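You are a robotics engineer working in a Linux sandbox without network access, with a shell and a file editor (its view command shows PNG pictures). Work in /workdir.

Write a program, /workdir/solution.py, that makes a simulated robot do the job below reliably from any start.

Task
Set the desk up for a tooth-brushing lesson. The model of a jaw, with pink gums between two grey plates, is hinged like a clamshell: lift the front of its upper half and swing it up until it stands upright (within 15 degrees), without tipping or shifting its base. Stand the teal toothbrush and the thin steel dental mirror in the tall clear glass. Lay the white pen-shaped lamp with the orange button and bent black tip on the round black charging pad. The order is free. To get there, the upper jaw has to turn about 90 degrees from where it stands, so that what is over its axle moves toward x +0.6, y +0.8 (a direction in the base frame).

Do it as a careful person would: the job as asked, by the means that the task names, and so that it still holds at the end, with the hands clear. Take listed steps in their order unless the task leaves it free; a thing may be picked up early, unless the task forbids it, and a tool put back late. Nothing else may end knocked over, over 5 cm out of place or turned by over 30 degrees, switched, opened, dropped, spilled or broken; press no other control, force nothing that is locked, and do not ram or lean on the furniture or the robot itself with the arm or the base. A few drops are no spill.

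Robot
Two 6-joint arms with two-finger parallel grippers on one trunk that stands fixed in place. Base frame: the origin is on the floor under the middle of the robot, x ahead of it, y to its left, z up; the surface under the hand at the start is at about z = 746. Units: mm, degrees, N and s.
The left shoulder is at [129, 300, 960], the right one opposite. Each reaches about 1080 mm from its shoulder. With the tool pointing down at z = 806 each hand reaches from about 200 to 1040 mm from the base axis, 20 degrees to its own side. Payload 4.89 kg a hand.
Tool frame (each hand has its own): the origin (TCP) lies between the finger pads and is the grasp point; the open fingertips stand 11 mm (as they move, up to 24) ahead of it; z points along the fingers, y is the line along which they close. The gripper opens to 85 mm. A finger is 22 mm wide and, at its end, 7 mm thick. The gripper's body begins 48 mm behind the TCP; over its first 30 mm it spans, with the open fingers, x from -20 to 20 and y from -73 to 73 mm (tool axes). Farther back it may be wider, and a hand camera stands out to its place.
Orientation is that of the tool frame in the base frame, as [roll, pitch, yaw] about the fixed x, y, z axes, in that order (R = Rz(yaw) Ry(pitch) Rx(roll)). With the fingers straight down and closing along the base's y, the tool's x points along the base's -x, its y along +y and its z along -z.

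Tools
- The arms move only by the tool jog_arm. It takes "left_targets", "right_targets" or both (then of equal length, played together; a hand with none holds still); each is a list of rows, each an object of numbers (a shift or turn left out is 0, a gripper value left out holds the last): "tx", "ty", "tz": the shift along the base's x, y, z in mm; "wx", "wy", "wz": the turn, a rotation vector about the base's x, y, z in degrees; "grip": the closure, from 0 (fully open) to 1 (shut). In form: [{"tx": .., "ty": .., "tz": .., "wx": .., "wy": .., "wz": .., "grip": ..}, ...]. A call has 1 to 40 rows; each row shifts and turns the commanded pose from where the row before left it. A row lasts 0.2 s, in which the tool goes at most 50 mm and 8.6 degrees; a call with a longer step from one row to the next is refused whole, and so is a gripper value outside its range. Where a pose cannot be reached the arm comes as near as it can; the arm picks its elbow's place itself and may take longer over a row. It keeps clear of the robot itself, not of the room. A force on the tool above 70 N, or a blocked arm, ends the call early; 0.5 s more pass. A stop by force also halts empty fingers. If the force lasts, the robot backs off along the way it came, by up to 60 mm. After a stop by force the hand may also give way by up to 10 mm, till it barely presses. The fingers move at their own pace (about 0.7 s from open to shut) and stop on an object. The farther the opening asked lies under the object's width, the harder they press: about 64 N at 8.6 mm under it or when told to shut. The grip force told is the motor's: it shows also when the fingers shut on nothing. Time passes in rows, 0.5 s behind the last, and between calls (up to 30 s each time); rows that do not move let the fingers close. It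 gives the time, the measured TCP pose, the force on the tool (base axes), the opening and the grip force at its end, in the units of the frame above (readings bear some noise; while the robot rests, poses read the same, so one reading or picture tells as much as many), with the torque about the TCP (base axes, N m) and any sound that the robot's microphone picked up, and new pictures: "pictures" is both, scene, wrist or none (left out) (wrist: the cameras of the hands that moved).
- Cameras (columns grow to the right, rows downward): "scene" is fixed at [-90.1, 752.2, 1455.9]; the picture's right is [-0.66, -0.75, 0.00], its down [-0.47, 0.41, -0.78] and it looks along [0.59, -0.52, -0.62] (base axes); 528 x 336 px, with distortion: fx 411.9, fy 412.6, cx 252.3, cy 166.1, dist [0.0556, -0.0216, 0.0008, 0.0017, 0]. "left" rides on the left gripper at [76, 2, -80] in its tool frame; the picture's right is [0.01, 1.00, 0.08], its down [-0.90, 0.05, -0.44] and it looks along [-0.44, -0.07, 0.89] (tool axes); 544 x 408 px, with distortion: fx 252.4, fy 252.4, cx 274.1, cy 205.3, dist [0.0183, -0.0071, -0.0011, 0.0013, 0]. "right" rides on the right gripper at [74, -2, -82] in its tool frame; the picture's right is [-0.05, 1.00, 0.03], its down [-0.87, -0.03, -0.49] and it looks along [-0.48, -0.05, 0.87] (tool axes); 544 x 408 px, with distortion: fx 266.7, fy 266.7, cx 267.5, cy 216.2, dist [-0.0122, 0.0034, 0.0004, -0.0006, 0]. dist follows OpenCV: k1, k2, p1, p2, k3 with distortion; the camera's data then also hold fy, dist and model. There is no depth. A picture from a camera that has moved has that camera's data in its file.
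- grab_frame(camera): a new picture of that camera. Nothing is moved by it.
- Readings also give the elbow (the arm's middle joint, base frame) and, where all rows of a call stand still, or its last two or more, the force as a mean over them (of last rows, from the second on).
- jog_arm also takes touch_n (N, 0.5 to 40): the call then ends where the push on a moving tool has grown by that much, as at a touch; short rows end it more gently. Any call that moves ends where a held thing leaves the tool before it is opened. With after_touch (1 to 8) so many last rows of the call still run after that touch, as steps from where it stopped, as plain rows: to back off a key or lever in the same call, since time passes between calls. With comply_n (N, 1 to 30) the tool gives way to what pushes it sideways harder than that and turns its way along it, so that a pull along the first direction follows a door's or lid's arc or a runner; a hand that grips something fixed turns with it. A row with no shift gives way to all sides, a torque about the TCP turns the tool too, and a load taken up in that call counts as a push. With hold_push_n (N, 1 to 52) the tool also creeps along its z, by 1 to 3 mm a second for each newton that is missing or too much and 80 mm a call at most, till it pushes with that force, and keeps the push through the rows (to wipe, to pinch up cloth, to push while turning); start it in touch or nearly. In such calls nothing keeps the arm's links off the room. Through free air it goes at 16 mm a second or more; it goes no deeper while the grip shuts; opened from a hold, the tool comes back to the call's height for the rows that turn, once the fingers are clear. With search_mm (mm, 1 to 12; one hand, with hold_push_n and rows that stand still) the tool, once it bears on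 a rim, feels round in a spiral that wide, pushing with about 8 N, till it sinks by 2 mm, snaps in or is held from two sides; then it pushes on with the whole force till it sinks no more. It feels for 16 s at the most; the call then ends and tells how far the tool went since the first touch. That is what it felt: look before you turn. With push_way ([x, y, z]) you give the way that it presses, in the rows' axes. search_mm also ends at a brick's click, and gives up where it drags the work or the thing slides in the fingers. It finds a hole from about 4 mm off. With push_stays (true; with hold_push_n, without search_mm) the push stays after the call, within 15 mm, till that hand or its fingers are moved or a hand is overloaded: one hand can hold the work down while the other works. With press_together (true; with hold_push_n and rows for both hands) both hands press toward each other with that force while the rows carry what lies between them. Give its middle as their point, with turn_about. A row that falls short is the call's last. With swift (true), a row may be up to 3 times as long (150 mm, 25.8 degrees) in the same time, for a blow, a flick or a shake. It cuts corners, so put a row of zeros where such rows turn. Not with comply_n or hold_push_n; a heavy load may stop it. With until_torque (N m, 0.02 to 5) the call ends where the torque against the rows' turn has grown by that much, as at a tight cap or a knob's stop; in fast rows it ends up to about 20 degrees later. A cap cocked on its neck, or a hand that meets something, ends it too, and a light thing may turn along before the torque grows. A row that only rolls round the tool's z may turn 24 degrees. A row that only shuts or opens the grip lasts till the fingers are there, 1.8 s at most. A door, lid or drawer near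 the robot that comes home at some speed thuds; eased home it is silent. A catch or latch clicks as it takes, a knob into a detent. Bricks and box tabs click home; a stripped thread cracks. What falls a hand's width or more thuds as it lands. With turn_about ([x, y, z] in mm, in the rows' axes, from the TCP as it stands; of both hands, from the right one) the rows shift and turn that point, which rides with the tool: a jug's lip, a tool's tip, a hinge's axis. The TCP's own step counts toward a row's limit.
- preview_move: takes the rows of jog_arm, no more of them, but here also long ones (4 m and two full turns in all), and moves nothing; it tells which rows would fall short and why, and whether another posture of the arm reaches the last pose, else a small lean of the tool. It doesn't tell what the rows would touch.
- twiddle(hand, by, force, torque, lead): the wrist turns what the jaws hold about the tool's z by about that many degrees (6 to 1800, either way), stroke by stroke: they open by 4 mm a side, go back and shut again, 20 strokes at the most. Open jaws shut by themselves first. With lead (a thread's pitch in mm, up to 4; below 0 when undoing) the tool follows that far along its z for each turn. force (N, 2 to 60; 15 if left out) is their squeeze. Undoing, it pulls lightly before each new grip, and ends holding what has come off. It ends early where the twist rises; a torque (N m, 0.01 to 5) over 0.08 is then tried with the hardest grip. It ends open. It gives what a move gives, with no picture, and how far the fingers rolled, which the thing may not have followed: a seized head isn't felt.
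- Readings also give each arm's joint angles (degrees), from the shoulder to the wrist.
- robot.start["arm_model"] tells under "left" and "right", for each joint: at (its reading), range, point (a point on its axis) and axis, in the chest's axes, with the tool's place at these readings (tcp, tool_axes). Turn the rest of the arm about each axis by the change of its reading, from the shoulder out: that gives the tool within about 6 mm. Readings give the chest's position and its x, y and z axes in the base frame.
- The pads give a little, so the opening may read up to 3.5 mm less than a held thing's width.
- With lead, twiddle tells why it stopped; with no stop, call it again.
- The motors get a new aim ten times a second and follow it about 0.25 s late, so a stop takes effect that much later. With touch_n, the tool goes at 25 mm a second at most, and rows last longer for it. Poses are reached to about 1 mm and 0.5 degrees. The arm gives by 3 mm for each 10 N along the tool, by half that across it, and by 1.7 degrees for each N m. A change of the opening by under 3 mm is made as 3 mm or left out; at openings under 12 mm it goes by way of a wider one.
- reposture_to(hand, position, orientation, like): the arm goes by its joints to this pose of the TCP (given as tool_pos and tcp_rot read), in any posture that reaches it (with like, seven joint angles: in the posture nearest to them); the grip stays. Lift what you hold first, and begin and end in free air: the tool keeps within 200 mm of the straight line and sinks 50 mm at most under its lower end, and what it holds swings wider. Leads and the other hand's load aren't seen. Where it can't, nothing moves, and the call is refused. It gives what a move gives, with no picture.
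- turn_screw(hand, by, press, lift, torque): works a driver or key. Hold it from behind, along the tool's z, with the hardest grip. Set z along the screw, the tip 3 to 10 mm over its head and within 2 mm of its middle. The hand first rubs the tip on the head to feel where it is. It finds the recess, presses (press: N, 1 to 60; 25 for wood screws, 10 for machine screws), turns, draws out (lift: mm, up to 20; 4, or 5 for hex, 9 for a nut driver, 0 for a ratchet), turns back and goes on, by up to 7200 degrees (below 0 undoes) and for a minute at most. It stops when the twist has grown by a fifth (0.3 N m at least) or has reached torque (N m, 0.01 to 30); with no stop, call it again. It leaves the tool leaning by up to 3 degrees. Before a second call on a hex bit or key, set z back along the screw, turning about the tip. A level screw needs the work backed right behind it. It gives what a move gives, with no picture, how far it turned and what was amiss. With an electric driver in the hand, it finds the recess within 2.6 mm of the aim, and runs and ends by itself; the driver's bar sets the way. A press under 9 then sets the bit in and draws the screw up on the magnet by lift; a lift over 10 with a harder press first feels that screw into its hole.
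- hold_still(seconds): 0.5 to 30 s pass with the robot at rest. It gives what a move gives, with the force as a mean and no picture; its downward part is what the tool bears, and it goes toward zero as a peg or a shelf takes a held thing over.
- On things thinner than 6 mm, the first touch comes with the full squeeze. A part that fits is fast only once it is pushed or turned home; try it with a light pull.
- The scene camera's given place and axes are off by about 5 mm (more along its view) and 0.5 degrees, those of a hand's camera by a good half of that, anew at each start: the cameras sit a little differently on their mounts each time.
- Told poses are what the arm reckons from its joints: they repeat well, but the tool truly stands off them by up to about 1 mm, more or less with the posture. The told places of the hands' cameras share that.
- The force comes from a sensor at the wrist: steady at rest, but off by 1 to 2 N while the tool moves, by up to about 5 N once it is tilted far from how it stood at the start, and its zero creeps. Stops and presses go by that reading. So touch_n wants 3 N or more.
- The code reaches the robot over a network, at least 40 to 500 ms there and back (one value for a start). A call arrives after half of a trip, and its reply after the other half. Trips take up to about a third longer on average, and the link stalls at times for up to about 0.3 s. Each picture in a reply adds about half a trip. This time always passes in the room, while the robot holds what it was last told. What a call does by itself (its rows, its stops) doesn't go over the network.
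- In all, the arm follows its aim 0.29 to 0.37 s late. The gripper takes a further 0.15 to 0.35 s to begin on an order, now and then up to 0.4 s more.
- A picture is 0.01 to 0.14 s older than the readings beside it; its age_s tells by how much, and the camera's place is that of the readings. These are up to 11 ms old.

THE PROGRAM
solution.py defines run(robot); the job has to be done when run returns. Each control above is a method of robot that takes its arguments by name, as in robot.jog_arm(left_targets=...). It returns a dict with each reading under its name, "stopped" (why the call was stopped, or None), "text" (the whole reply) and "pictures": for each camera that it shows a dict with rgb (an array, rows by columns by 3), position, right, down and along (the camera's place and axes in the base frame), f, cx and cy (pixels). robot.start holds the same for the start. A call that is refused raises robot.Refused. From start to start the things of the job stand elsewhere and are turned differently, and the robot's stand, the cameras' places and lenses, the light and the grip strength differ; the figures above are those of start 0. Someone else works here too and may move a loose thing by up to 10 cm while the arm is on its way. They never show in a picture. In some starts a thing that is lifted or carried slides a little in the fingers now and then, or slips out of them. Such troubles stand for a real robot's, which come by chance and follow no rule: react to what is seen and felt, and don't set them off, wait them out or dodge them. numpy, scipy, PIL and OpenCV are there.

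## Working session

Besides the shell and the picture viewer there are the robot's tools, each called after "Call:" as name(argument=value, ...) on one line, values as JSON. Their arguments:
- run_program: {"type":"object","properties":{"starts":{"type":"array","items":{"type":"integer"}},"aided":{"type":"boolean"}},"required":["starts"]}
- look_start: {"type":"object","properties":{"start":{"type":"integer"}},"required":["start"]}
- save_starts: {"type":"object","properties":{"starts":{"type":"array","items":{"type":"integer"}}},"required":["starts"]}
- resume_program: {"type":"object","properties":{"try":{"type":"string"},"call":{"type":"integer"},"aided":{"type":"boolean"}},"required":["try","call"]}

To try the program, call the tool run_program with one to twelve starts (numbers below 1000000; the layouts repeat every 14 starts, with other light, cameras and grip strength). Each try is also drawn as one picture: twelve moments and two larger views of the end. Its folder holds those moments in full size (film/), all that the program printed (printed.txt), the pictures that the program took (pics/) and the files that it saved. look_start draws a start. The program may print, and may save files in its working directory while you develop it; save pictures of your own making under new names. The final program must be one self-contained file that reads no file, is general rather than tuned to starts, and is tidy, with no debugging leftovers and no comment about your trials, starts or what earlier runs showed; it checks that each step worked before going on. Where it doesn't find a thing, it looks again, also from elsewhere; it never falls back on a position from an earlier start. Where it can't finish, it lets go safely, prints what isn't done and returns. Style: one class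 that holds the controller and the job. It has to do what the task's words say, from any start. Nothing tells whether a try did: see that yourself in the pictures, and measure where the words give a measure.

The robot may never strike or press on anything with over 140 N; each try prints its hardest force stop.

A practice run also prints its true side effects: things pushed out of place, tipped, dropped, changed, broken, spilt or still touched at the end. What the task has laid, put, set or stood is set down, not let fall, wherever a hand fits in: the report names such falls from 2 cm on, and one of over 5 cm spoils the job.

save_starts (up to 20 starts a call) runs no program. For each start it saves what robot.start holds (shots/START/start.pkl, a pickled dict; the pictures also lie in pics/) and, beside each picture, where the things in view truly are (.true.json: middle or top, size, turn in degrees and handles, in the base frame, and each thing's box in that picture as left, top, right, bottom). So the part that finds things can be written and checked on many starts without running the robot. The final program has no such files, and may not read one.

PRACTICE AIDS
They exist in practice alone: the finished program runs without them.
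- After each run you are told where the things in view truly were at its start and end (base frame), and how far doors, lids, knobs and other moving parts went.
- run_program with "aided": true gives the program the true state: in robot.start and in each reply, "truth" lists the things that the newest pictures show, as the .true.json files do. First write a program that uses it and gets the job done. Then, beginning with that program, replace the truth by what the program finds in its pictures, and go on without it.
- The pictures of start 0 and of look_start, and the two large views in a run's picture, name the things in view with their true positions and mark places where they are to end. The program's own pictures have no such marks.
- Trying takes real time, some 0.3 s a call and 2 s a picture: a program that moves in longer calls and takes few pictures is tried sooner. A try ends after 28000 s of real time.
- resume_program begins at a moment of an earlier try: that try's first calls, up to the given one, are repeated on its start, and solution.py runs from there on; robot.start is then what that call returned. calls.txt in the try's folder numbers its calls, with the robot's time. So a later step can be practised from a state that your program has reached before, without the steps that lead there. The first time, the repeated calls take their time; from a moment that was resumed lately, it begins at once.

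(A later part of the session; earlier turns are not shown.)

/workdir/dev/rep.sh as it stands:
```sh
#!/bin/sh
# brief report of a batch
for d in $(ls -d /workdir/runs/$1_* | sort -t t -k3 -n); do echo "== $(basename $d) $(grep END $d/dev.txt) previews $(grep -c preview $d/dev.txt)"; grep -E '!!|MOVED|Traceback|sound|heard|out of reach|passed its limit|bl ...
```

Call:
run_program(starts=[28,29,30,31,32,33,34,35,37,38,40,41], aided=true)

```text
start 28: the program ran to its end; ended at 398 s after 205 calls; force stops 0; side effects: none; picture: runs/010_start28/film.png
truly, at the start (base frame, mm): upper jaw middle [460.0, 198.0, 793.0], turned to -0.0 degrees (shut 0.0, open 95.0); toothbrush middle [406.0, 385.0, 753.0], turned 156.0 degrees; tall glass middle [639.0, 174.0, 816.0], turned 39.0 degrees; mouth mirror middle [433.0, 570.0, 753.0], turned 96.0 degrees; curing light middle [611.0, 65.0, 757.0], turned -3.0 degrees; charging pad top [539.0, -119.0, 757.0], turned -84.0 degrees; cement capsule middle [524.0, 394.0, 753.0], turned 159.0 degrees; instrument tray middle [406.0, 581.0, 753.0], turned -162.0 degrees; cement capsule middle [585.0, 471.0, 753.0], turned 147.0 degrees; mixing time dial middle [693.0, 383.0, 815.0], turned to -50.0 degrees (shut -50.0, open 50.0); cement capsule middle [597.0, 366.0, 753.0], turned -168.0 degrees; sterilising start button middle [730.0, 497.0, 853.0], slid to -0.0 (shut 0.0, open 2.0); cement capsule middle [569.0, 297.0, 753.0], turned -168.0 degrees; jaw model middle [466.0, 205.0, 771.0], turned -37.0 degrees; mixer start button middle [706.0, 289.0, 810.0], slid to -0.0 (shut 0.0, open 2.0)
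truly, at the end (base frame, mm): upper jaw middle [491.0, 237.0, 842.0], turned to 89.9 degrees (shut 0.0, open 95.0); toothbrush middle [653.0, 169.0, 845.0], turned -30.0 degrees; tall glass middle [639.0, 174.0, 816.0], turned 39.0 degrees; mouth mirror middle [623.0, 180.0, 829.0], turned 161.0 degrees; curing light middle [541.0, -134.0, 768.0], turned -63.0 degrees; charging pad top [539.0, -119.0, 757.0], turned -84.0 degrees; bath lid middle [568.0, -388.0, 941.0], turned -84.0 degrees; ultrasonic bath middle [568.0, -388.0, 836.0], turned -84.0 degrees; jaw model middle [466.0, 203.0, 771.0], turned -37.0 degrees; ultrasonic bath timer knob middle [475.0, -431.0, 778.0], turned to 0.0 degrees (shut 0.0, open 270.0); cement capsule middle [569.0, 297.0, 753.0], turned -168.0 degrees; cement capsule middle [524.0, 394.0, 753.0], turned 159.0 degrees; mixer start button middle [706.0, 289.0, 810.0], slid to -0.0 (shut 0.0, open 2.0); mixing time dial middle [693.0, 383.0, 815.0], turned to -50.0 degrees (shut -50.0, open 50.0); charging pad middle [539.0, -119.0, 751.0], turned -84.0 degrees; cement capsule middle [597.0, 366.0, 753.0], turned -168.0 degrees
truly, parts that move: upper jaw turns from 0 (shut) to 95 (open) degrees: -0 at the start, -0 to 89.9 on the way, 89.9 at the end; mixing time dial turns from -50 (shut) to 50 (open) degrees: -50 at the start, -50 to -50 on the way, -50 at the end; sterilising start button slides from 0 (shut) to 2 (open) mm: -0 at the start, -0 to -0 on the way, -0 at the end; mixer start button slides from 0 (shut) to 2 (open) mm: -0 at the start, -0 to -0 on the way, -0 at the end; sterilising box drawer slides from 0 (shut) to 125 (open) mm: 0 at the start, 0 to 0 on the way, 0 at the end; capsule mixer hood turns from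 0 (shut) to 85 (open) degrees: -0 at the start, -0 to -0 on the way, -0 at the end; curing light button slides from 0 (shut) to 2 (open) mm: -0 at the start, -0 to -0 on the way, -0 at the end; wax heat dial turns from 0 (shut) to 120 (open) degrees: 0 at the start, 0 to 0 on the way, 0 at the end

start 29: the program ran to its end; ended at 421 s after 212 calls; force stops 0; side effects: none; picture: runs/010_start29/film.png
truly, at the start (base frame, mm): upper jaw middle [487.0, 156.0, 792.0], turned to -0.0 degrees (shut 0.0, open 95.0); toothbrush middle [470.0, 285.0, 752.0], turned 159.0 degrees; tall glass middle [568.0, 25.0, 815.0], turned 164.0 degrees; mouth mirror middle [520.0, 515.0, 752.0], turned 84.0 degrees; curing light middle [483.0, 0.0, 755.0], turned -103.0 degrees; charging pad top [508.0, -194.0, 756.0], turned -94.0 degrees; microwave time dial middle [609.0, 772.0, 1061.0], turned to 0.0 degrees (shut 0.0, open 330.0); microwave start button middle [616.0, 750.0, 954.0], slid to -0.0 (shut 0.0, open 2.0); microwave stop button middle [620.0, 794.0, 954.0], slid to -0.0 (shut 0.0, open 2.0); curing light button middle [487.0, 0.0, 768.0], slid to -0.0 (shut 0.0, open 2.0); sterilising start button middle [799.0, 382.0, 852.0], slid to -0.0 (shut 0.0, open 2.0); instrument tray middle [495.0, 507.0, 751.0], turned 170.0 degrees; charging pad middle [508.0, -194.0, 750.0], turned -94.0 degrees; instrument sterilising box middle [856.0, 473.0, 797.0], turned -94.0 degrees; sterilising box drawer middle [804.0, 476.0, 769.0], slid to 0.0 (shut 0.0, open 125.0)
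truly, at the end (base frame, mm): upper jaw middle [539.0, 152.0, 841.0], turned to 90.0 degrees (shut 0.0, open 95.0); toothbrush middle [556.0, 34.0, 844.0], turned 150.0 degrees; tall glass middle [568.0, 25.0, 815.0], turned 164.0 degrees; mouth mirror middle [578.0, 26.0, 827.0], turned -64.0 degrees; curing light middle [506.0, -176.0, 767.0], turned 107.0 degrees; charging pad top [508.0, -194.0, 756.0], turned -94.0 degrees; bath lid middle [491.0, -464.0, 940.0], turned -94.0 degrees; ultrasonic bath middle [491.0, -464.0, 834.0], turned -94.0 degrees; curing light button middle [503.0, -178.0, 780.0], slid to -0.0 (shut 0.0, open 2.0); charging pad middle [508.0, -194.0, 750.0], turned -94.0 degrees; ultrasonic bath timer knob middle [392.0, -491.0, 776.0], turned to 0.0 degrees (shut 0.0, open 270.0)
truly, parts that move: upper jaw turns from 0 (shut) to 95 (open) degrees: -0 at the start, -0 to 90 on the way, 90 at the end; microwave time dial turns from 0 (shut) to 330 (open) degrees: 0 at the start, 0 to 0 on the way, 0 at the end; microwave start button slides from 0 (shut) to 2 (open) mm: -0 at the start, -0 to -0 on the way, -0 at the end; microwave stop button slides from 0 (shut) to 2 (open) mm: -0 at the start, -0 to -0 on the way, -0 at the end; curing light button slides from 0 (shut) to 2 (open) mm: -0 at the start, -0 to -0 on the way, -0 at the end; sterilising start button slides from 0 (shut) to 2 (open) mm: -0 at the start, -0 to -0 on the way, -0 at the end; sterilising box drawer slides from 0 (shut) to 125 (open) mm: 0 at the start, 0 to 0 on the way, 0 at the end; mixing time dial turns from -50 (shut) to 50 (open) degrees: -50 at the start, -50 to -50 on the way, -50 at the end

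start 30: the program ran to its end; ended at 464 s after 210 calls; force stops 0; side effects: none; picture: runs/010_start30/film.png
truly, at the start (base frame, mm): upper jaw middle [458.0, 146.0, 801.0], turned to -0.0 degrees (shut 0.0, open 95.0); toothbrush middle [385.0, 199.0, 761.0], turned 91.0 degrees; tall glass middle [381.0, 35.0, 823.0], turned 36.0 degrees; mouth mirror middle [479.0, 505.0, 761.0], turned 77.0 degrees; curing light middle [556.0, 56.0, 764.0], turned -7.0 degrees; charging pad top [478.0, -196.0, 765.0], turned -94.0 degrees; microwave time dial middle [578.0, 771.0, 1070.0], turned to 0.0 degrees (shut 0.0, open 330.0); instrument tray middle [468.0, 495.0, 760.0], turned 176.0 degrees; microwave start button middle [586.0, 748.0, 963.0], slid to -0.0 (shut 0.0, open 2.0); cement capsule middle [595.0, 337.0, 760.0], turned -176.0 degrees; curing light button middle [556.0, 60.0, 777.0], slid to -0.0 (shut 0.0, open 2.0); cement capsule middle [541.0, 259.0, 760.0], turned -177.0 degrees; sterilising start button middle [769.0, 380.0, 861.0], slid to -0.0 (shut 0.0, open 2.0); cement capsule middle [615.0, 289.0, 760.0], turned -126.0 degrees; mixing time dial middle [713.0, 273.0, 823.0], turned to -50.0 degrees (shut -50.0, open 50.0); jaw model middle [466.0, 145.0, 778.0], turned -94.0 degrees
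truly, at the end (base frame, mm): upper jaw middle [512.0, 142.0, 850.0], turned to 88.9 degrees (shut 0.0, open 95.0); toothbrush middle [377.0, 42.0, 852.0], turned -55.0 degrees; tall glass middle [381.0, 35.0, 823.0], turned 36.0 degrees; mouth mirror middle [383.0, 25.0, 837.0], turned -110.0 degrees; curing light middle [489.0, -178.0, 776.0], turned 69.0 degrees; charging pad top [478.0, -196.0, 765.0], turned -94.0 degrees; bath lid middle [461.0, -466.0, 949.0], turned -94.0 degrees; ultrasonic bath middle [461.0, -466.0, 843.0], turned -94.0 degrees; curing light button middle [485.0, -178.0, 789.0], slid to -0.0 (shut 0.0, open 2.0); cement capsule middle [541.0, 259.0, 760.0], turned -177.0 degrees; jaw model middle [469.0, 145.0, 778.0], turned -94.0 degrees; charging pad middle [478.0, -196.0, 759.0], turned -94.0 degrees; cement capsule middle [595.0, 337.0, 760.0], turned -176.0 degrees; mixing time dial middle [713.0, 273.0, 823.0], turned to -50.0 degrees (shut -50.0, open 50.0); cement capsule middle [615.0, 289.0, 760.0], turned -126.0 degrees; ultrasonic bath timer knob middle [363.0, -493.0, 785.0], turned to 0.0 degrees (shut 0.0, open 270.0)
truly, parts that move: upper jaw turns from 0 (shut) to 95 (open) degrees: -0 at the start, -0 to 88.9 on the way, 88.9 at the end; microwave time dial turns from 0 (shut) to 330 (open) degrees: 0 at the start, 0 to 0 on the way, 0 at the end; microwave start button slides from 0 (shut) to 2 (open) mm: -0 at the start, -0 to -0 on the way, -0 at the end; curing light button slides from 0 (shut) to 2 (open) mm: -0 at the start, -0 to -0 on the way, -0 at the end; sterilising start button slides from 0 (shut) to 2 (open) mm: -0 at the start, -0 to -0 on the way, -0 at the end; mixing time dial turns from -50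 (shut) to 50 (open) degrees: -50 at the start, -50 to -50 on the way, -50 at the end; sterilising box drawer slides from 0 (shut) to 125 (open) mm: 0 at the start, 0 to 0 on the way, 0 at the end; mixer start button slides from 0 (shut) to 2 (open) mm: -0 at the start, -0 to -0 on the way, -0 at the end

start 31: the program ran to its end; ended at 488 s after 251 calls; force stops 0; side effects: curing light tipped; picture: runs/010_start31/film.png
truly, at the start (base frame, mm): upper jaw middle [483.0, 150.0, 793.0], turned to -0.0 degrees (shut 0.0, open 95.0); toothbrush middle [492.0, 310.0, 752.0], turned 136.0 degrees; tall glass middle [510.0, 44.0, 815.0], turned -129.0 degrees; mouth mirror middle [508.0, 515.0, 752.0], turned -102.0 degrees; curing light middle [383.0, -26.0, 756.0], turned -85.0 degrees; charging pad top [513.0, -185.0, 756.0], turned -94.0 degrees; microwave time dial middle [606.0, 783.0, 1061.0], turned to 0.0 degrees (shut 0.0, open 330.0); sterilising start button middle [799.0, 393.0, 853.0], slid to -0.0 (shut 0.0, open 2.0); microwave start button middle [613.0, 760.0, 954.0], slid to -0.0 (shut 0.0, open 2.0); curing light button middle [387.0, -24.0, 769.0], slid to -0.0 (shut 0.0, open 2.0); mixing time dial middle [744.0, 287.0, 815.0], turned to -50.0 degrees (shut -50.0, open 50.0)
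truly, at the end (base frame, mm): upper jaw middle [532.0, 156.0, 841.0], turned to 89.7 degrees (shut 0.0, open 95.0); toothbrush middle [504.0, 52.0, 844.0], turned -25.0 degrees; tall glass middle [510.0, 44.0, 815.0], turned -129.0 degrees; mouth mirror middle [520.0, 44.0, 826.0], turned -58.0 degrees; curing light middle [515.0, -163.0, 772.0], turned 83.0 degrees; charging pad top [513.0, -185.0, 756.0], turned -94.0 degrees; bath lid middle [498.0, -455.0, 940.0], turned -94.0 degrees; cement capsule middle [566.0, 337.0, 752.0], turned -116.0 degrees; instrument tray middle [490.0, 531.0, 752.0], turned 171.0 degrees; ultrasonic bath middle [498.0, -455.0, 835.0], turned -94.0 degrees; cement capsule middle [626.0, 349.0, 752.0], turned -176.0 degrees; microwave time dial middle [606.0, 783.0, 1061.0], turned to 0.0 degrees (shut 0.0, open 330.0); cement capsule middle [610.0, 263.0, 752.0], turned -139.0 degrees
truly, parts that move: upper jaw turns from 0 (shut) to 95 (open) degrees: -0 at the start, -0 to 89.7 on the way, 89.7 at the end; microwave time dial turns from 0 (shut) to 330 (open) degrees: 0 at the start, 0 to 0 on the way, 0 at the end; sterilising start button slides from 0 (shut) to 2 (open) mm: -0 at the start, -0 to -0 on the way, -0 at the end; microwave start button slides from 0 (shut) to 2 (open) mm: -0 at the start, -0 to -0 on the way, -0 at the end; curing light button slides from 0 (shut) to 2 (open) mm: -0 at the start, -0 to -0 on the way, -0 at the end; mixing time dial turns from -50 (shut) to 50 (open) degrees: -50 at the start, -50 to -50 on the way, -50 at the end; microwave stop button slides from 0 (shut) to 2 (open) mm: -0 at the start, -0 to -0 on the way, -0 at the end; sterilising box drawer slides from 0 (shut) to 125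 (open) mm: 0 at the start, 0 to 0 on the way, 0 at the end
Setback: the lamp is no longer where it was
Setback: stopped in row 6 (right hand): the held thing left the tool; the commanded pose is now the measured o

start 32: the program ran to its end; ended at 734 s after 375 calls; force stops 0; side effects: none; picture: runs/010_start32/film.png
truly, at the start (base frame, mm): upper jaw middle [842.0, -436.0, 802.0], turned to -0.0 degrees (shut 0.0, open 95.0); toothbrush middle [933.0, -336.0, 762.0], turned -3.0 degrees; tall glass middle [899.0, -681.0, 824.0], turned -41.0 degrees; mouth mirror middle [1096.0, -252.0, 762.0], turned 38.0 degrees; curing light middle [714.0, -581.0, 765.0], turned -29.0 degrees; charging pad top [602.0, -699.0, 766.0], turned -140.0 degrees
truly, at the end (base frame, mm): upper jaw middle [845.0, -487.0, 850.0], turned to 89.4 degrees (shut 0.0, open 95.0); toothbrush middle [898.0, -662.0, 853.0], turned 131.0 degrees; tall glass middle [900.0, -676.0, 824.0], turned -41.0 degrees; mouth mirror middle [888.0, -677.0, 837.0], turned -103.0 degrees; curing light middle [595.0, -711.0, 777.0], turned -104.0 degrees; charging pad top [602.0, -699.0, 766.0], turned -140.0 degrees; bath lid middle [397.0, -875.0, 950.0], turned -140.0 degrees; ultrasonic bath middle [397.0, -875.0, 844.0], turned -140.0 degrees; curing light button middle [599.0, -711.0, 789.0], slid to -0.0 (shut 0.0, open 2.0); ultrasonic bath timer knob middle [309.0, -823.0, 786.0], turned to 0.0 degrees (shut 0.0, open 270.0); charging pad middle [602.0, -699.0, 760.0], turned -140.0 degrees; ultrasonic bath power button middle [266.0, -867.0, 780.0], slid to -0.0 (shut 0.0, open 2.0)
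truly, parts that move: upper jaw turns from 0 (shut) to 95 (open) degrees: -0 at the start, -0 to 89.4 on the way, 89.4 at the end; curing light button slides from 0 (shut) to 2 (open) mm: -0 at the start, -0 to -0 on the way, -0 at the end; wax heat dial turns from 0 (shut) to 120 (open) degrees: 0 at the start, 0 to 0 on the way, 0 at the end; mixer start button slides from 0 (shut) to 2 (open) mm: -0 at the start, -0 to -0 on the way, -0 at the end; mixing time dial turns from -50 (shut) to 50 (open) degrees: -50 at the start, -50 to -50 on the way, -50 at the end; capsule mixer hood turns from 0 (shut) to 85 (open) degrees: -0 at the start, -0 to -0 on the way, -0 at the end; right study desk drawer slides from 0 (shut) to 425 (open) mm: 0 at the start, 0 to 0 on the way, 0 at the end; left study desk drawer slides from 0 (shut) to 425 (open) mm: 0 at the start, 0 to 0 on the way, 0 at the end
Setback: the mirror did not come to stand on the bottom of the glass
Setback: the mirror did not come to stand on the bottom of the glass
Setback: there is no room or reach for the hand
Setback: there is no room or reach for the hand
Setback: there is no room or reach for the hand
Setback: stopped in row 11 (right hand): the held thing left the tool; the commanded pose is now the measured

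start 33: the program ran to its end; ended at 455 s after 232 calls; force stops 0; side effects: none; picture: runs/010_start33/film.png
truly, at the start (base frame, mm): upper jaw middle [485.0, 127.0, 793.0], turned to -0.0 degrees (shut 0.0, open 95.0); toothbrush middle [497.0, 320.0, 753.0], turned 0.0 degrees; tall glass middle [663.0, 136.0, 815.0], turned 176.0 degrees; mouth mirror middle [545.0, 456.0, 753.0], turned 98.0 degrees; curing light middle [482.0, 25.0, 756.0], turned 16.0 degrees; charging pad top [498.0, -212.0, 757.0], turned -96.0 degrees; microwave time dial middle [629.0, 751.0, 1062.0], turned to 0.0 degrees (shut 0.0, open 330.0); microwave start button middle [636.0, 728.0, 955.0], slid to -0.0 (shut 0.0, open 2.0); microwave stop button middle [640.0, 772.0, 955.0], slid to -0.0 (shut 0.0, open 2.0); instrument tray middle [515.0, 477.0, 752.0], turned 175.0 degrees; sterilising start button middle [807.0, 354.0, 853.0], slid to -0.0 (shut 0.0, open 2.0); curing light button middle [480.0, 28.0, 769.0], slid to -0.0 (shut 0.0, open 2.0); charging pad middle [498.0, -212.0, 751.0], turned -96.0 degrees
truly, at the end (base frame, mm): upper jaw middle [526.0, 161.0, 842.0], turned to 88.3 degrees (shut 0.0, open 95.0); toothbrush middle [667.0, 130.0, 844.0], turned -29.0 degrees; tall glass middle [663.0, 136.0, 815.0], turned 176.0 degrees; mouth mirror middle [646.0, 139.0, 829.0], turned 155.0 degrees; curing light middle [511.0, -221.0, 768.0], turned -28.0 degrees; charging pad top [498.0, -212.0, 757.0], turned -96.0 degrees; bath lid middle [472.0, -481.0, 941.0], turned -96.0 degrees; curing light button middle [512.0, -217.0, 781.0], slid to -0.0 (shut 0.0, open 2.0); ultrasonic bath middle [472.0, -481.0, 835.0], turned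 -96.0 degrees; charging pad middle [498.0, -212.0, 751.0], turned -96.0 degrees; jaw model middle [493.0, 135.0, 770.0], turned -52.0 degrees; cement capsule middle [575.0, 261.0, 752.0], turned -117.0 degrees; cement capsule middle [587.0, 197.0, 752.0], turned 134.0 degrees; cement capsule middle [632.0, 317.0, 752.0], turned -178.0 degrees; cement capsule middle [644.0, 285.0, 752.0], turned -179.0 degrees
truly, parts that move: upper jaw turns from 0 (shut) to 95 (open) degrees: -0 at the start, -0 to 88.3 on the way, 88.3 at the end; microwave time dial turns from 0 (shut) to 330 (open) degrees: 0 at the start, 0 to 0 on the way, 0 at the end; microwave start button slides from 0 (shut) to 2 (open) mm: -0 at the start, -0 to -0 on the way, -0 at the end; microwave stop button slides from 0 (shut) to 2 (open) mm: -0 at the start, -0 to -0 on the way, -0 at the end; sterilising start button slides from 0 (shut) to 2 (open) mm: -0 at the start, -0 to -0 on the way, -0 at the end; curing light button slides from 0 (shut) to 2 (open) mm: -0 at the start, -0 to -0 on the way, -0 at the end; mixing time dial turns from -50 (shut) to 50 (open) degrees: -50 at the start, -50 to -50 on the way, -50 at the end; sterilising box drawer slides from 0 (shut) to 125 (open) mm: 0 at the start, 0 to 0 on the way, 0 at the end
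Setback: the lamp is no longer where it was

start 34: the program ran to its end; ended at 449 s after 229 calls; force stops 0; side effects: none; picture: runs/010_start34/film.png
truly, at the start (base frame, mm): upper jaw middle [450.0, 233.0, 807.0], turned to -0.0 degrees (shut 0.0, open 95.0); toothbrush middle [345.0, 325.0, 767.0], turned 91.0 degrees; tall glass middle [561.0, 73.0, 829.0], turned -131.0 degrees; mouth mirror middle [425.0, 599.0, 767.0], turned 110.0 degrees; curing light middle [445.0, 138.0, 770.0], turned 8.0 degrees; charging pad top [512.0, -108.0, 771.0], turned -86.0 degrees; sterilising start button middle [714.0, 504.0, 867.0], slid to -0.0 (shut 0.0, open 2.0); curing light button middle [443.0, 141.0, 783.0], slid to -0.0 (shut 0.0, open 2.0); charging pad middle [512.0, -108.0, 765.0], turned -86.0 degrees; mixing time dial middle [675.0, 391.0, 829.0], turned to -50.0 degrees (shut -50.0, open 50.0); cement capsule middle [493.0, 439.0, 766.0], turned -151.0 degrees; cement capsule middle [549.0, 436.0, 766.0], turned -168.0 degrees; capsule mixer hood middle [768.0, 353.0, 873.0], turned to -0.0 degrees (shut 0.0, open 85.0); instrument sterilising box middle [757.0, 603.0, 812.0], turned -86.0 degrees; sterilising box drawer middle [705.0, 599.0, 784.0], slid to 0.0 (shut 0.0, open 125.0); instrument tray middle [397.0, 604.0, 766.0], turned -173.0 degrees
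truly, at the end (base frame, mm): upper jaw middle [503.0, 235.0, 855.0], turned to 89.1 degrees (shut 0.0, open 95.0); toothbrush middle [556.0, 75.0, 858.0], turned 156.0 degrees; tall glass middle [555.0, 80.0, 829.0], turned -130.0 degrees; mouth mirror middle [554.0, 93.0, 843.0], turned 91.0 degrees; curing light middle [515.0, -125.0, 782.0], turned -67.0 degrees; charging pad top [512.0, -108.0, 771.0], turned -86.0 degrees; bath lid middle [535.0, -377.0, 955.0], turned -86.0 degrees; microwave time dial middle [468.0, 863.0, 1076.0], turned to 0.0 degrees (shut 0.0, open 330.0); ultrasonic bath middle [535.0, -377.0, 849.0], turned -86.0 degrees; ultrasonic bath timer knob middle [441.0, -418.0, 791.0], turned to 0.0 degrees (shut 0.0, open 270.0); curing light button middle [519.0, -123.0, 794.0], slid to -0.0 (shut 0.0, open 2.0); ultrasonic bath power button middle [452.0, -479.0, 785.0], slid to -0.0 (shut 0.0, open 2.0); charging pad middle [512.0, -108.0, 765.0], turned -86.0 degrees
truly, parts that move: upper jaw turns from 0 (shut) to 95 (open) degrees: -0 at the start, -0 to 89.1 on the way, 89.1 at the end; sterilising start button slides from 0 (shut) to 2 (open) mm: -0 at the start, -0 to -0 on the way, -0 at the end; curing light button slides from 0 (shut) to 2 (open) mm: -0 at the start, -0 to -0 on the way, -0 at the end; mixing time dial turns from -50 (shut) to 50 (open) degrees: -50 at the start, -50 to -50 on the way, -50 at the end; capsule mixer hood turns from 0 (shut) to 85 (open) degrees: -0 at the start, -0 to -0 on the way, -0 at the end; sterilising box drawer slides from 0 (shut) to 125 (open) mm: 0 at the start, 0 to 0 on the way, 0 at the end; mixer start button slides from 0 (shut) to 2 (open) mm: -0 at the start, -0 to -0 on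 the way, -0 at the end; wax heat dial turns from 0 (shut) to 120 (open) degrees: 0 at the start, 0 to 0 on the way, 0 at the end
Setback: the lamp is no longer where it was

start 35: the program ran to its end; ended at 396 s after 208 calls; force stops 0; side effects: none; picture: runs/010_start35/film.png
truly, at the start (base frame, mm): upper jaw middle [470.0, 183.0, 791.0], turned to -0.0 degrees (shut 0.0, open 95.0); toothbrush middle [383.0, 275.0, 750.0], turned -94.0 degrees; tall glass middle [660.0, 13.0, 813.0], turned -130.0 degrees; mouth mirror middle [485.0, 574.0, 750.0], turned 85.0 degrees; curing light middle [577.0, 86.0, 754.0], turned -87.0 degrees; charging pad top [493.0, -156.0, 754.0], turned -92.0 degrees; sterilising start button middle [768.0, 428.0, 851.0], slid to -0.0 (shut 0.0, open 2.0); mixing time dial middle [715.0, 320.0, 813.0], turned to -50.0 degrees (shut -50.0, open 50.0); cement capsule middle [583.0, 420.0, 750.0], turned 156.0 degrees; capsule mixer hood middle [803.0, 271.0, 857.0], turned to -0.0 degrees (shut 0.0, open 85.0); cement capsule middle [562.0, 318.0, 750.0], turned -144.0 degrees; cement capsule middle [647.0, 330.0, 750.0], turned -147.0 degrees; mixer start button middle [715.0, 225.0, 807.0], slid to -0.0 (shut 0.0, open 2.0); cement capsule middle [581.0, 267.0, 750.0], turned -140.0 degrees; instrument sterilising box middle [822.0, 520.0, 795.0], turned -92.0 degrees; instrument tray middle [467.0, 564.0, 750.0], turned -178.0 degrees
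truly, at the end (base frame, mm): upper jaw middle [519.0, 166.0, 839.0], turned to 88.4 degrees (shut 0.0, open 95.0); toothbrush middle [667.0, 7.0, 842.0], turned 151.0 degrees; tall glass middle [660.0, 13.0, 813.0], turned -130.0 degrees; mouth mirror middle [647.0, 27.0, 827.0], turned 123.0 degrees; curing light middle [488.0, -173.0, 765.0], turned -87.0 degrees; charging pad top [493.0, -156.0, 754.0], turned -93.0 degrees; bath lid middle [483.0, -426.0, 938.0], turned -92.0 degrees; cement capsule middle [562.0, 318.0, 750.0], turned -144.0 degrees; cement capsule middle [583.0, 420.0, 750.0], turned 156.0 degrees; ultrasonic bath middle [483.0, -426.0, 833.0], turned -92.0 degrees; cement capsule middle [581.0, 267.0, 750.0], turned -140.0 degrees; mixing time dial middle [715.0, 320.0, 813.0], turned to -50.0 degrees (shut -50.0, open 50.0); jaw model middle [479.0, 180.0, 768.0], turned -109.0 degrees; instrument tray middle [467.0, 564.0, 750.0], turned -178.0 degrees; sterilising start button middle [768.0, 428.0, 851.0], slid to -0.0 (shut 0.0, open 2.0)
truly, parts that move: upper jaw turns from 0 (shut) to 95 (open) degrees: -0 at the start, -0 to 88.4 on the way, 88.4 at the end; sterilising start button slides from 0 (shut) to 2 (open) mm: -0 at the start, -0 to -0 on the way, -0 at the end; mixing time dial turns from -50 (shut) to 50 (open) degrees: -50 at the start, -50 to -50 on the way, -50 at the end; capsule mixer hood turns from 0 (shut) to 85 (open) degrees: -0 at the start, -0 to -0 on the way, -0 at the end; mixer start button slides from 0 (shut) to 2 (open) mm: -0 at the start, -0 to -0 on the way, -0 at the end; sterilising box drawer slides from 0 (shut) to 125 (open) mm: 0 at the start, 0 to 0 on the way, 0 at the end; curing light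 button slides from 0 (shut) to 2 (open) mm: -0 at the start, -0 to -0 on the way, -0 at the end; wax heat dial turns from 0 (shut) to 120 (open) degrees: 0 at the start, 0 to 0 on the way, 0 at the end

start 37: the program ran to its end; ended at 395 s after 208 calls; force stops 0; side effects: none; picture: runs/010_start37/film.png
truly, at the start (base frame, mm): upper jaw middle [463.0, 179.0, 794.0], turned to -0.0 degrees (shut 0.0, open 95.0); toothbrush middle [455.0, 357.0, 754.0], turned 119.0 degrees; tall glass middle [603.0, 32.0, 816.0], turned 166.0 degrees; mouth mirror middle [442.0, 557.0, 754.0], turned 61.0 degrees; curing light middle [413.0, 70.0, 757.0], turned -10.0 degrees; charging pad top [500.0, -151.0, 758.0], turned -89.0 degrees; cement capsule middle [534.0, 335.0, 753.0], turned 153.0 degrees; curing light button middle [412.0, 74.0, 770.0], slid to -0.0 (shut 0.0, open 2.0); mixing time dial middle [696.0, 336.0, 816.0], turned to -50.0 degrees (shut -50.0, open 50.0); cement capsule middle [574.0, 389.0, 753.0], turned -171.0 degrees; cement capsule middle [574.0, 357.0, 753.0], turned -171.0 degrees; sterilising start button middle [744.0, 446.0, 854.0], slid to -0.0 (shut 0.0, open 2.0); cement capsule middle [581.0, 273.0, 753.0], turned -122.0 degrees; mixer start button middle [702.0, 241.0, 811.0], slid to -0.0 (shut 0.0, open 2.0); instrument tray middle [427.0, 557.0, 753.0], turned 164.0 degrees; jaw model middle [470.0, 184.0, 771.0], turned -57.0 degrees
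truly, at the end (base frame, mm): upper jaw middle [506.0, 208.0, 842.0], turned to 89.7 degrees (shut 0.0, open 95.0); toothbrush middle [595.0, 39.0, 845.0], turned 148.0 degrees; tall glass middle [603.0, 31.0, 816.0], turned 166.0 degrees; mouth mirror middle [611.0, 32.0, 828.0], turned -53.0 degrees; curing light middle [517.0, -156.0, 769.0], turned -10.0 degrees; charging pad top [500.0, -151.0, 758.0], turned -89.0 degrees; bath lid middle [505.0, -421.0, 942.0], turned -89.0 degrees; ultrasonic bath middle [505.0, -421.0, 836.0], turned -89.0 degrees; jaw model middle [470.0, 184.0, 771.0], turned -57.0 degrees; cement capsule middle [534.0, 335.0, 753.0], turned 153.0 degrees; curing light button middle [517.0, -152.0, 781.0], slid to -0.0 (shut 0.0, open 2.0); ultrasonic bath timer knob middle [409.0, -456.0, 778.0], turned to 0.0 degrees (shut 0.0, open 270.0); cement capsule middle [581.0, 273.0, 753.0], turned -122.0 degrees; mixing time dial middle [696.0, 336.0, 816.0], turned to -50.0 degrees (shut -50.0, open 50.0); cement capsule middle [574.0, 357.0, 753.0], turned -171.0 degrees; mixer start button middle [702.0, 241.0, 811.0], slid to -0.0 (shut 0.0, open 2.0)
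truly, parts that move: upper jaw turns from 0 (shut) to 95 (open) degrees: -0 at the start, -0 to 89.8 on the way, 89.7 at the end; curing light button slides from 0 (shut) to 2 (open) mm: -0 at the start, -0 to -0 on the way, -0 at the end; mixing time dial turns from -50 (shut) to 50 (open) degrees: -50 at the start, -50 to -50 on the way, -50 at the end; sterilising start button slides from 0 (shut) to 2 (open) mm: -0 at the start, -0 to -0 on the way, -0 at the end; mixer start button slides from 0 (shut) to 2 (open) mm: -0 at the start, -0 to -0 on the way, -0 at the end; sterilising box drawer slides from 0 (shut) to 125 (open) mm: 0 at the start, 0 to 0 on the way, 0 at the end; capsule mixer hood turns from 0 (shut) to 85 (open) degrees: -0 at the start, -0 to -0 on the way, -0 at the end; ultrasonic bath timer knob turns from 0 (shut) to 270 (open) degrees: 0 at the start, 0 to 0 on the way, 0 at the end

start 38: the program ran to its end; ended at 400 s after 208 calls; force stops 0; side effects: none; picture: runs/010_start38/film.png
truly, at the start (base frame, mm): upper jaw middle [479.0, 149.0, 790.0], turned to -0.0 degrees (shut 0.0, open 95.0); toothbrush middle [459.0, 280.0, 750.0], turned -52.0 degrees; tall glass middle [656.0, 91.0, 812.0], turned -85.0 degrees; mouth mirror middle [562.0, 492.0, 750.0], turned 58.0 degrees; curing light middle [453.0, -21.0, 753.0], turned -134.0 degrees; charging pad top [487.0, -194.0, 754.0], turned -97.0 degrees; microwave time dial middle [631.0, 767.0, 1059.0], turned to 0.0 degrees (shut 0.0, open 330.0); curing light button middle [457.0, -23.0, 766.0], slid to -0.0 (shut 0.0, open 2.0); instrument tray middle [529.0, 494.0, 749.0], turned 153.0 degrees; microwave start button middle [638.0, 744.0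, 952.0], slid to -0.0 (shut 0.0, open 2.0); charging pad middle [487.0, -194.0, 748.0], turned -97.0 degrees; cement capsule middle [616.0, 353.0, 749.0], turned -162.0 degrees; sterilising start button middle [804.0, 368.0, 850.0], slid to -0.0 (shut 0.0, open 2.0); cement capsule middle [580.0, 277.0, 749.0], turned 164.0 degrees; bath lid middle [458.0, -463.0, 938.0], turned -97.0 degrees; mixing time dial middle [743.0, 264.0, 812.0], turned to -50.0 degrees (shut -50.0, open 50.0)
truly, at the end (base frame, mm): upper jaw middle [524.0, 121.0, 838.0], turned to 90.2 degrees (shut 0.0, open 95.0); toothbrush middle [672.0, 88.0, 841.0], turned -31.0 degrees; tall glass middle [656.0, 91.0, 812.0], turned -85.0 degrees; mouth mirror middle [639.0, 96.0, 826.0], turned 154.0 degrees; curing light middle [472.0, -202.0, 765.0], turned -134.0 degrees; charging pad top [487.0, -195.0, 754.0], turned -97.0 degrees; microwave time dial middle [631.0, 767.0, 1059.0], turned to 0.0 degrees (shut 0.0, open 330.0); bath lid middle [458.0, -463.0, 938.0], turned -97.0 degrees; microwave start button middle [638.0, 744.0, 952.0], slid to -0.0 (shut 0.0, open 2.0); ultrasonic bath middle [458.0, -463.0, 832.0], turned -97.0 degrees; curing light button middle [475.0, -204.0, 778.0], slid to -0.0 (shut 0.0, open 2.0); instrument tray middle [530.0, 494.0, 749.0], turned 153.0 degrees; charging pad middle [487.0, -195.0, 748.0], turned -97.0 degrees; ultrasonic bath timer knob middle [358.0, -485.0, 774.0], turned to 0.0 degrees (shut 0.0, open 270.0)
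truly, parts that move: upper jaw turns from 0 (shut) to 95 (open) degrees: -0 at the start, -0 to 90.2 on the way, 90.2 at the end; microwave time dial turns from 0 (shut) to 330 (open) degrees: 0 at the start, 0 to 0 on the way, 0 at the end; curing light button slides from 0 (shut) to 2 (open) mm: -0 at the start, -0 to -0 on the way, -0 at the end; microwave start button slides from 0 (shut) to 2 (open) mm: -0 at the start, -0 to -0 on the way, -0 at the end; sterilising start button slides from 0 (shut) to 2 (open) mm: -0 at the start, -0 to -0 on the way, -0 at the end; mixing time dial turns from -50 (shut) to 50 (open) degrees: -50 at the start, -50 to -50 on the way, -50 at the end; mixer start button slides from 0 (shut) to 2 (open) mm: -0 at the start, -0 to -0 on the way, -0 at the end; capsule mixer hood turns from 0 (shut) to 85 (open) degrees: -0 at the start, -0 to -0 on the way, -0 at the end

start 40: the program ran to its end; ended at 421 s after 214 calls; force stops 0; side effects: none; picture: runs/010_start40/film.png
truly, at the start (base frame, mm): upper jaw middle [413.0, 182.0, 805.0], turned to -0.0 degrees (shut 0.0, open 95.0); toothbrush middle [412.0, 294.0, 765.0], turned -155.0 degrees; tall glass middle [641.0, 47.0, 827.0], turned -51.0 degrees; mouth mirror middle [410.0, 525.0, 765.0], turned 86.0 degrees; curing light middle [480.0, 37.0, 768.0], turned 164.0 degrees; charging pad top [483.0, -151.0, 769.0], turned -87.0 degrees; curing light button middle [480.0, 33.0, 781.0], slid to -0.0 (shut 0.0, open 2.0); charging pad middle [483.0, -151.0, 763.0], turned -87.0 degrees; sterilising start button middle [705.0, 455.0, 865.0], slid to -0.0 (shut 0.0, open 2.0); microwave start button middle [481.0, 800.0, 966.0], slid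 to -0.0 (shut 0.0, open 2.0); mixing time dial middle [662.0, 343.0, 827.0], turned to -50.0 degrees (shut -50.0, open 50.0); jaw model middle [421.0, 185.0, 782.0], turned -68.0 degrees; cement capsule middle [538.0, 392.0, 764.0], turned -169.0 degrees
truly, at the end (base frame, mm): upper jaw middle [464.0, 204.0, 853.0], turned to 88.7 degrees (shut 0.0, open 95.0); toothbrush middle [656.0, 39.0, 856.0], turned -31.0 degrees; tall glass middle [642.0, 47.0, 827.0], turned -51.0 degrees; mouth mirror middle [628.0, 57.0, 841.0], turned 151.0 degrees; curing light middle [469.0, -161.0, 780.0], turned -121.0 degrees; charging pad top [483.0, -151.0, 769.0], turned -87.0 degrees; bath lid middle [497.0, -420.0, 953.0], turned -87.0 degrees; ultrasonic bath middle [497.0, -420.0, 847.0], turned -87.0 degrees; curing light button middle [473.0, -162.0, 792.0], slid to -0.0 (shut 0.0, open 2.0); mixing time dial middle [662.0, 343.0, 827.0], turned to -50.0 degrees (shut -50.0, open 50.0); sterilising start button middle [705.0, 455.0, 865.0], slid to -0.0 (shut 0.0, open 2.0); cement capsule middle [538.0, 392.0, 764.0], turned -169.0 degrees; cement capsule middle [539.0, 360.0, 764.0], turned -169.0 degrees; cement capsule middle [511.0, 273.0, 764.0], turned -141.0 degrees; ultrasonic bath timer knob middle [402.0, -458.0, 789.0], turned to 0.0 degrees (shut 0.0, open 270.0); cement capsule middle [581.0, 322.0, 764.0], turned -175.0 degrees
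truly, parts that move: upper jaw turns from 0 (shut) to 95 (open) degrees: -0 at the start, -0 to 88.7 on the way, 88.7 at the end; curing light button slides from 0 (shut) to 2 (open) mm: -0 at the start, -0 to -0 on the way, -0 at the end; sterilising start button slides from 0 (shut) to 2 (open) mm: -0 at the start, -0 to -0 on the way, -0 at the end; microwave start button slides from 0 (shut) to 2 (open) mm: -0 at the start, -0 to -0 on the way, -0 at the end; mixing time dial turns from -50 (shut) to 50 (open) degrees: -50 at the start, -50 to -50 on the way, -50 at the end; sterilising box drawer slides from 0 (shut) to 125 (open) mm: 0 at the start, 0 to 0 on the way, 0 at the end; mixer start button slides from 0 (shut) to 2 (open) mm: -0 at the start, -0 to -0 on the way, -0 at the end; capsule mixer hood turns from 0 (shut) to 85 (open) degrees: -0 at the start, -0 to -0 on the way, -0 at the end

start 41: the program ran to its end; ended at 391 s after 213 calls; force stops 0; side effects: none; picture: runs/010_start41/film.png
truly, at the start (base frame, mm): upper jaw middle [480.0, 180.0, 805.0], turned to -0.0 degrees (shut 0.0, open 95.0); toothbrush middle [426.0, 339.0, 764.0], turned -166.0 degrees; tall glass middle [566.0, 34.0, 827.0], turned -111.0 degrees; mouth mirror middle [509.0, 529.0, 764.0], turned -110.0 degrees; curing light middle [424.0, -34.0, 768.0], turned -12.0 degrees; charging pad top [500.0, -171.0, 768.0], turned -94.0 degrees; curing light button middle [423.0, -30.0, 781.0], slid to -0.0 (shut 0.0, open 2.0)
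truly, at the end (base frame, mm): upper jaw middle [525.0, 153.0, 853.0], turned to 89.5 degrees (shut 0.0, open 95.0); toothbrush middle [581.0, 30.0, 856.0], turned -30.0 degrees; tall glass middle [566.0, 34.0, 827.0], turned -111.0 degrees; mouth mirror middle [552.0, 43.0, 840.0], turned -177.0 degrees; curing light middle [516.0, -176.0, 779.0], turned -12.0 degrees; charging pad top [500.0, -171.0, 768.0], turned -94.0 degrees; bath lid middle [482.0, -440.0, 952.0], turned -94.0 degrees; ultrasonic bath middle [482.0, -440.0, 847.0], turned -94.0 degrees; ultrasonic bath timer knob middle [383.0, -467.0, 789.0], turned to 0.0 degrees (shut 0.0, open 270.0); jaw model middle [488.0, 176.0, 782.0], turned -122.0 degrees; cement capsule middle [558.0, 283.0, 764.0], turned -162.0 degrees; cement capsule middle [587.0, 208.0, 764.0], turned 144.0 degrees; cement capsule middle [623.0, 272.0, 764.0], turned -124.0 degrees; cement capsule middle [619.0, 362.0, 764.0], turned -176.0 degrees; mixing time dial middle [737.0, 298.0, 827.0], turned to -50.0 degrees (shut -50.0, open 50.0); curing light button middle [515.0, -172.0, 792.0], slid to -0.0 (shut 0.0, open 2.0)
truly, parts that move: upper jaw turns from 0 (shut) to 95 (open) degrees: -0 at the start, -0 to 89.5 on the way, 89.5 at the end; curing light button slides from 0 (shut) to 2 (open) mm: -0 at the start, -0 to -0 on the way, -0 at the end; sterilising start button slides from 0 (shut) to 2 (open) mm: -0 at the start, -0 to -0 on the way, -0 at the end; microwave start button slides from 0 (shut) to 2 (open) mm: -0 at the start, -0 to -0 on the way, -0 at the end; mixing time dial turns from -50 (shut) to 50 (open) degrees: -50 at the start, -50 to -50 on the way, -50 at the end; microwave time dial turns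 from 0 (shut) to 330 (open) degrees: 0 at the start, 0 to 0 on the way, 0 at the end; microwave stop button slides from 0 (shut) to 2 (open) mm: -0 at the start, -0 to -0 on the way, -0 at the end; sterilising box drawer slides from 0 (shut) to 125 (open) mm: 0 at the start, 0 to 0 on the way, 0 at the end
```

```bash
cd /workdir; dev/rep.sh 010 200 14; grep -h DEPTH runs/010_*/dev.txt | cut -c7- | tr '\n' ';'; echo; grep -v '^==' /tmp/jit.txt | sort | uniq -c; grep -c '^==' /tmp/jit.txt; grep -A1 -E '^(Setback|Not)' /tmp/jit.txt | grep -v '^--' | uniq -c | cut -c1-170
```

```text
== 010_start28 END t 398.2 cpu 62 pics 45 previews 0
== 010_start29 END t 421.3 cpu 61 pics 45 previews 0
      1    MOVED mouth mirror [575.0, 25.0, 827.0] -55.0 -> [578.0, 26.0, 827.0] -64.0 tilt 77 calls 181..189
== 010_start30 END t 463.5 cpu 61 pics 45 previews 0
      1    MOVED jaw model [466.0, 145.0, 778.0] -94.0 -> [469.0, 145.0, 778.0] -94.0 tilt 0 calls 66..77
== 010_start31 END t 487.6 cpu 70 pics 53 previews 0
      1    MOVED curing light [383.0, -26.0, 756.0] -85.0 -> [425.0, 4.0, 756.0] -87.0 tilt 0 calls 33..36
      1 !! Setback: the lamp is no longer where it was | confirm < pick < lay_lamp < attempt
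      1    [59] t=116.9 right ask=nan w=0.0 gf=68.0 pos=[429.6, -17.4, 989.1] F=[0.6, 0.6, 0.1] stopped in row 6 (right hand): the held thing left the tool; the commanded pose is now the measured one 
      1 !! Setback: stopped in row 6 (right hand): the held thing left the tool; the commanded pose is now the measured one | follow < approach < set_down < lay_lamp < attempt
      1    MOVED instrument tray [498.0, 530.0, 752.0] 170.0 -> [490.0, 531.0, 752.0] 171.0 tilt 0 calls 125..136
== 010_start32 END t 734.4 cpu 83 pics 73 previews 6
      1    [104] t=223.4 left ask=0 w=6.9 gf=79.8 pos=[783.6, -262.1, 890.6] F=[-1.3, -1.3, -0.2] stopped in row 1 (right hand): the held thing left the tool; the commanded pose is now the measured one 
      2 !! Setback: the mirror did not come to stand on the bottom of the glass | lower_into_glass < stand < <lambda> < attempt
      1    MOVED tall glass [902.0, -678.0, 824.0] -42.0 -> [900.0, -675.0, 824.0] -41.0 tilt 0 calls 188..197
      3 !! Setback: there is no room or reach for the hand | approach < look < measure_load < lower_into_glass < stand < <lambda> < attempt
      1    [283] t=575.8 right ask=nan w=0.0 gf=64.4 pos=[715.1, -660.9, 1160.5] F=[1.1, 0.4, -0.5] stopped in row 11 (right hand): the held thing left the tool; the commanded pose is now the measured one ['h
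      1 !! Setback: stopped in row 11 (right hand): the held thing left the tool; the commanded pose is now the measured one | follow < approach < look < inspect < locate < stand < <lambda> < attempt
      1    MOVED mouth mirror [901.0, -676.0, 837.0] -75.0 -> [888.0, -677.0, 837.0] -102.0 tilt 79 calls 343..352
== 010_start33 END t 454.5 cpu 68 pics 50 previews 6
      1    MOVED curing light [482.0, 25.0, 756.0] 16.0 -> [452.0, -23.0, 756.0] 17.0 tilt 0 calls 33..36
      1 !! Setback: the lamp is no longer where it was | confirm < pick < lay_lamp < attempt
== 010_start34 END t 449.2 cpu 69 pics 50 previews 6
      1    MOVED curing light [445.0, 138.0, 770.0] 8.0 -> [516.0, 119.0, 770.0] 8.0 tilt 0 calls 31..34
      1 !! Setback: the lamp is no longer where it was | confirm < pick < lay_lamp < attempt
      1    MOVED instrument tray [397.0, 604.0, 766.0] -173.0 -> [394.0, 604.0, 766.0] -174.0 tilt 0 calls 104..116
      1    MOVED tall glass [561.0, 73.0, 829.0] -131.0 -> [560.0, 76.0, 829.0] -130.0 tilt 0 calls 133..143
      1    MOVED tall glass [560.0, 76.0, 829.0] -130.0 -> [555.0, 80.0, 829.0] -130.0 tilt 0 calls 144..150
== 010_start35 END t 395.5 cpu 59 pics 45 previews 0
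== 010_start37 END t 395.3 cpu 65 pics 45 previews 0
== 010_start38 END t 399.8 cpu 65 pics 45 previews 0
== 010_start40 END t 420.7 cpu 66 pics 45 previews 0
      1    MOVED jaw model [421.0, 185.0, 782.0] -68.0 -> [425.0, 188.0, 782.0] -67.0 tilt 0 calls 189..200
== 010_start41 END t 391.4 cpu 61 pics 45 previews 0
mirror 1.5 [0.54, 0.71];toothbrush -3.5 [0.53, 0.52];mirror -1.4 [0.72, 0.72];toothbrush 1.5 [0.64, 0.48];mirror -2.4 [0.69, 0.48];toothbrush -0.6 [0.64, 0.58];mirror -1.1 [0.75, 0.56];toothbrush -1.9 [0.75, 0.43];mirror -18.0 [0.49, 0.73];toothbrush 1.5 [0.35, 0.47];mirror -0.6 [0.38, 0.4];toothbrush -1.4 [0.4, 0.5];mirror 1.0 [0.57, 0.69];toothbrush -0.1 [0.78, 0.58];mirror -1.7 [0.7, 0.49];toothbrush 0.9 [0.76, 0.53];mirror -2.0 [0.78, 0.65];toothbrush -2.6 [0.78, 0.63];mirror -1.2 [0.48, 0.57];toothbrush -2.8 [0.64, 0.48];mirror -0.9 [0.78, 0.5];toothbrush -0.2 [0.66, 0.59];mirror -1.3 [0.74, 0.7];toothbrush -2.0 [0.72, 0.58];
      1 Not done: opening the jaw
      2 Not done: standing the mirror in the glass
     23 Setback: there is no room or reach for the hand
67
      7 Setback: there is no room or reach for the hand
      1 Not done: standing the mirror in the glass
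      1 == 4/2 sim 453 cpu 74 pics 50 jaw 90 jaw+85 R:lamp@5/0 R:jaw/48 R:mirr@49/38 R:toot@80/0 L:toot@38/100 R:toot@179/25
      7 Setback: there is no room or reach for the hand
      1 Not done: opening the jaw
      1 == 8/3 sim 418 cpu 18 pics 54 jaw 0 jaw+40 R:lamp@5/0 L:mirr@58/0 R:mirr@158/45 L:toot@80/0 R:toot@180/45
      7 Setback: there is no room or reach for the hand
      1 Not done: standing the mirror in the glass
      1 Setback: there is no room or reach for the hand
      1 == 4/4 sim 521 cpu 68 pics 52 jaw 90 mirror+51 R:lamp@5/0 R:jaw/44 R:mirr@51/30 R:toot@80/0 L:toot@38/100 R:toot@179/25
      1 Setback: there is no room or reach for the hand
      1 == 4/5 sim 484 cpu 19 pics 51 jaw 90 mirror+34 R:lamp@5/0 R:jaw/44 R:mirr@11/30 L:mirr@69/45 R:mirr@158/45 R:toot@80/0 L:toot@38/100 R:toot@179/25
```

```bash
cd /workdir; sed -n 9,32p runs/010_start31/dev.txt | cut -c1-260
```

```text
[33] t=74.9 p10 inspect lamp True [('lamp', 0.93)] [-0.8 -0.7 -0.  -0.5]
   MOVED curing light [383.0, -26.0, 756.0] -85.0 -> [425.0, 4.0, 756.0] -87.0 tilt 0 calls 33..36
[36] t=81.1 p11 confirm lamp [('lamp', 0.1)] False
[36] t=81.1 p11 pick ended None cpu 35
[36] t=81.1 p11 lay_lamp ended None cpu 35
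!! Setback: the lamp is no longer where it was | confirm < pick < lay_lamp < attempt
[48] t=95.1 p15 inspect lamp True [('lamp', 0.92)] [-0.1  0.2  0.1 -0.2]
[51] t=102.4 p16 confirm lamp [('lamp', 0.66)] [ 3.3  0.5  2.2 -0.2]
   [52] t=104.6 right ask=42 w=42.2 gf=0.0 pos=[430.6, -15.4, 816.3] F=[0.1, 0.2, 0.4]  
   [55] t=111.2 right ask=nan w=42.2 gf=0.0 pos=[430.5, -17.3, 769.0] F=[0.1, 0.5, 0.5] stopped in row 10 (right hand): the force on the tool changed by as much as was asked; the commanded pose now lies on the row's li 
   [56] t=112.9 right ask=0 w=24.1 gf=88.9 pos=[430.4, -17.0, 770.7] F=[-1.4, 0.6, 7.1]  
[57] t=114.9 p16 pick ended right cpu 41
   [59] t=116.9 right ask=nan w=0.0 gf=68.0 pos=[429.6, -17.4, 989.1] F=[0.6, 0.6, 0.1] stopped in row 6 (right hand): the held thing left the tool; the commanded pose is now the measured one 
[59] t=116.9 p16 lay_lamp ended None cpu 41
!! Setback: stopped in row 6 (right hand): the held thing left the tool; the commanded pose is now the measured one | follow < approach < set_down < lay_lamp < attempt
   [60] t=118.6 right ask=12 w=11.9 gf=0.0 pos=[429.6, -17.3, 988.7] F=[0.5, 0.2, -0.3]  
[68] t=129.1 p18 inspect lamp True [('lamp', 0.73)] [-0.2 -4.7  0.7  0.2]
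[71] t=135.1 p19 confirm lamp [('lamp', 0.45)] [-3.4 -4.9  4.   0.9]
   [72] t=137.2 right ask=42 w=41.9 gf=0.1 pos=[405.7, 10.2, 816.4] F=[0.2, 0.4, 0.3]  
   [75] t=143.7 right ask=nan w=41.9 gf=0.2 pos=[404.8, 13.7, 768.9] F=[0.3, 0.3, 1.3] stopped in row 9 (right hand): the force on the tool changed by as much as was asked; the commanded pose now lies on the row's lin 
   [76] t=145.4 right ask=0 w=22.1 gf=88.9 pos=[404.9, 13.5, 770.8] F=[0.2, -0.4, 4.7]  
[77] t=147.4 p19 pick ended right cpu 44
   [80] t=158.9 right ask=nan w=22.1 gf=88.9 pos=[511.0, -193.4, 793.7] F=[-0.7, -0.3, -0.3] stopped in row 9 (right hand): the force on the tool changed by as much as was asked; the commanded pose now lies on the row's lin 
   [81] t=160.5 right ask=38 w=37.6 gf=0.1 pos=[511.0, -193.4, 793.7] F=[-0.7, -0.2, 0.0]  
```

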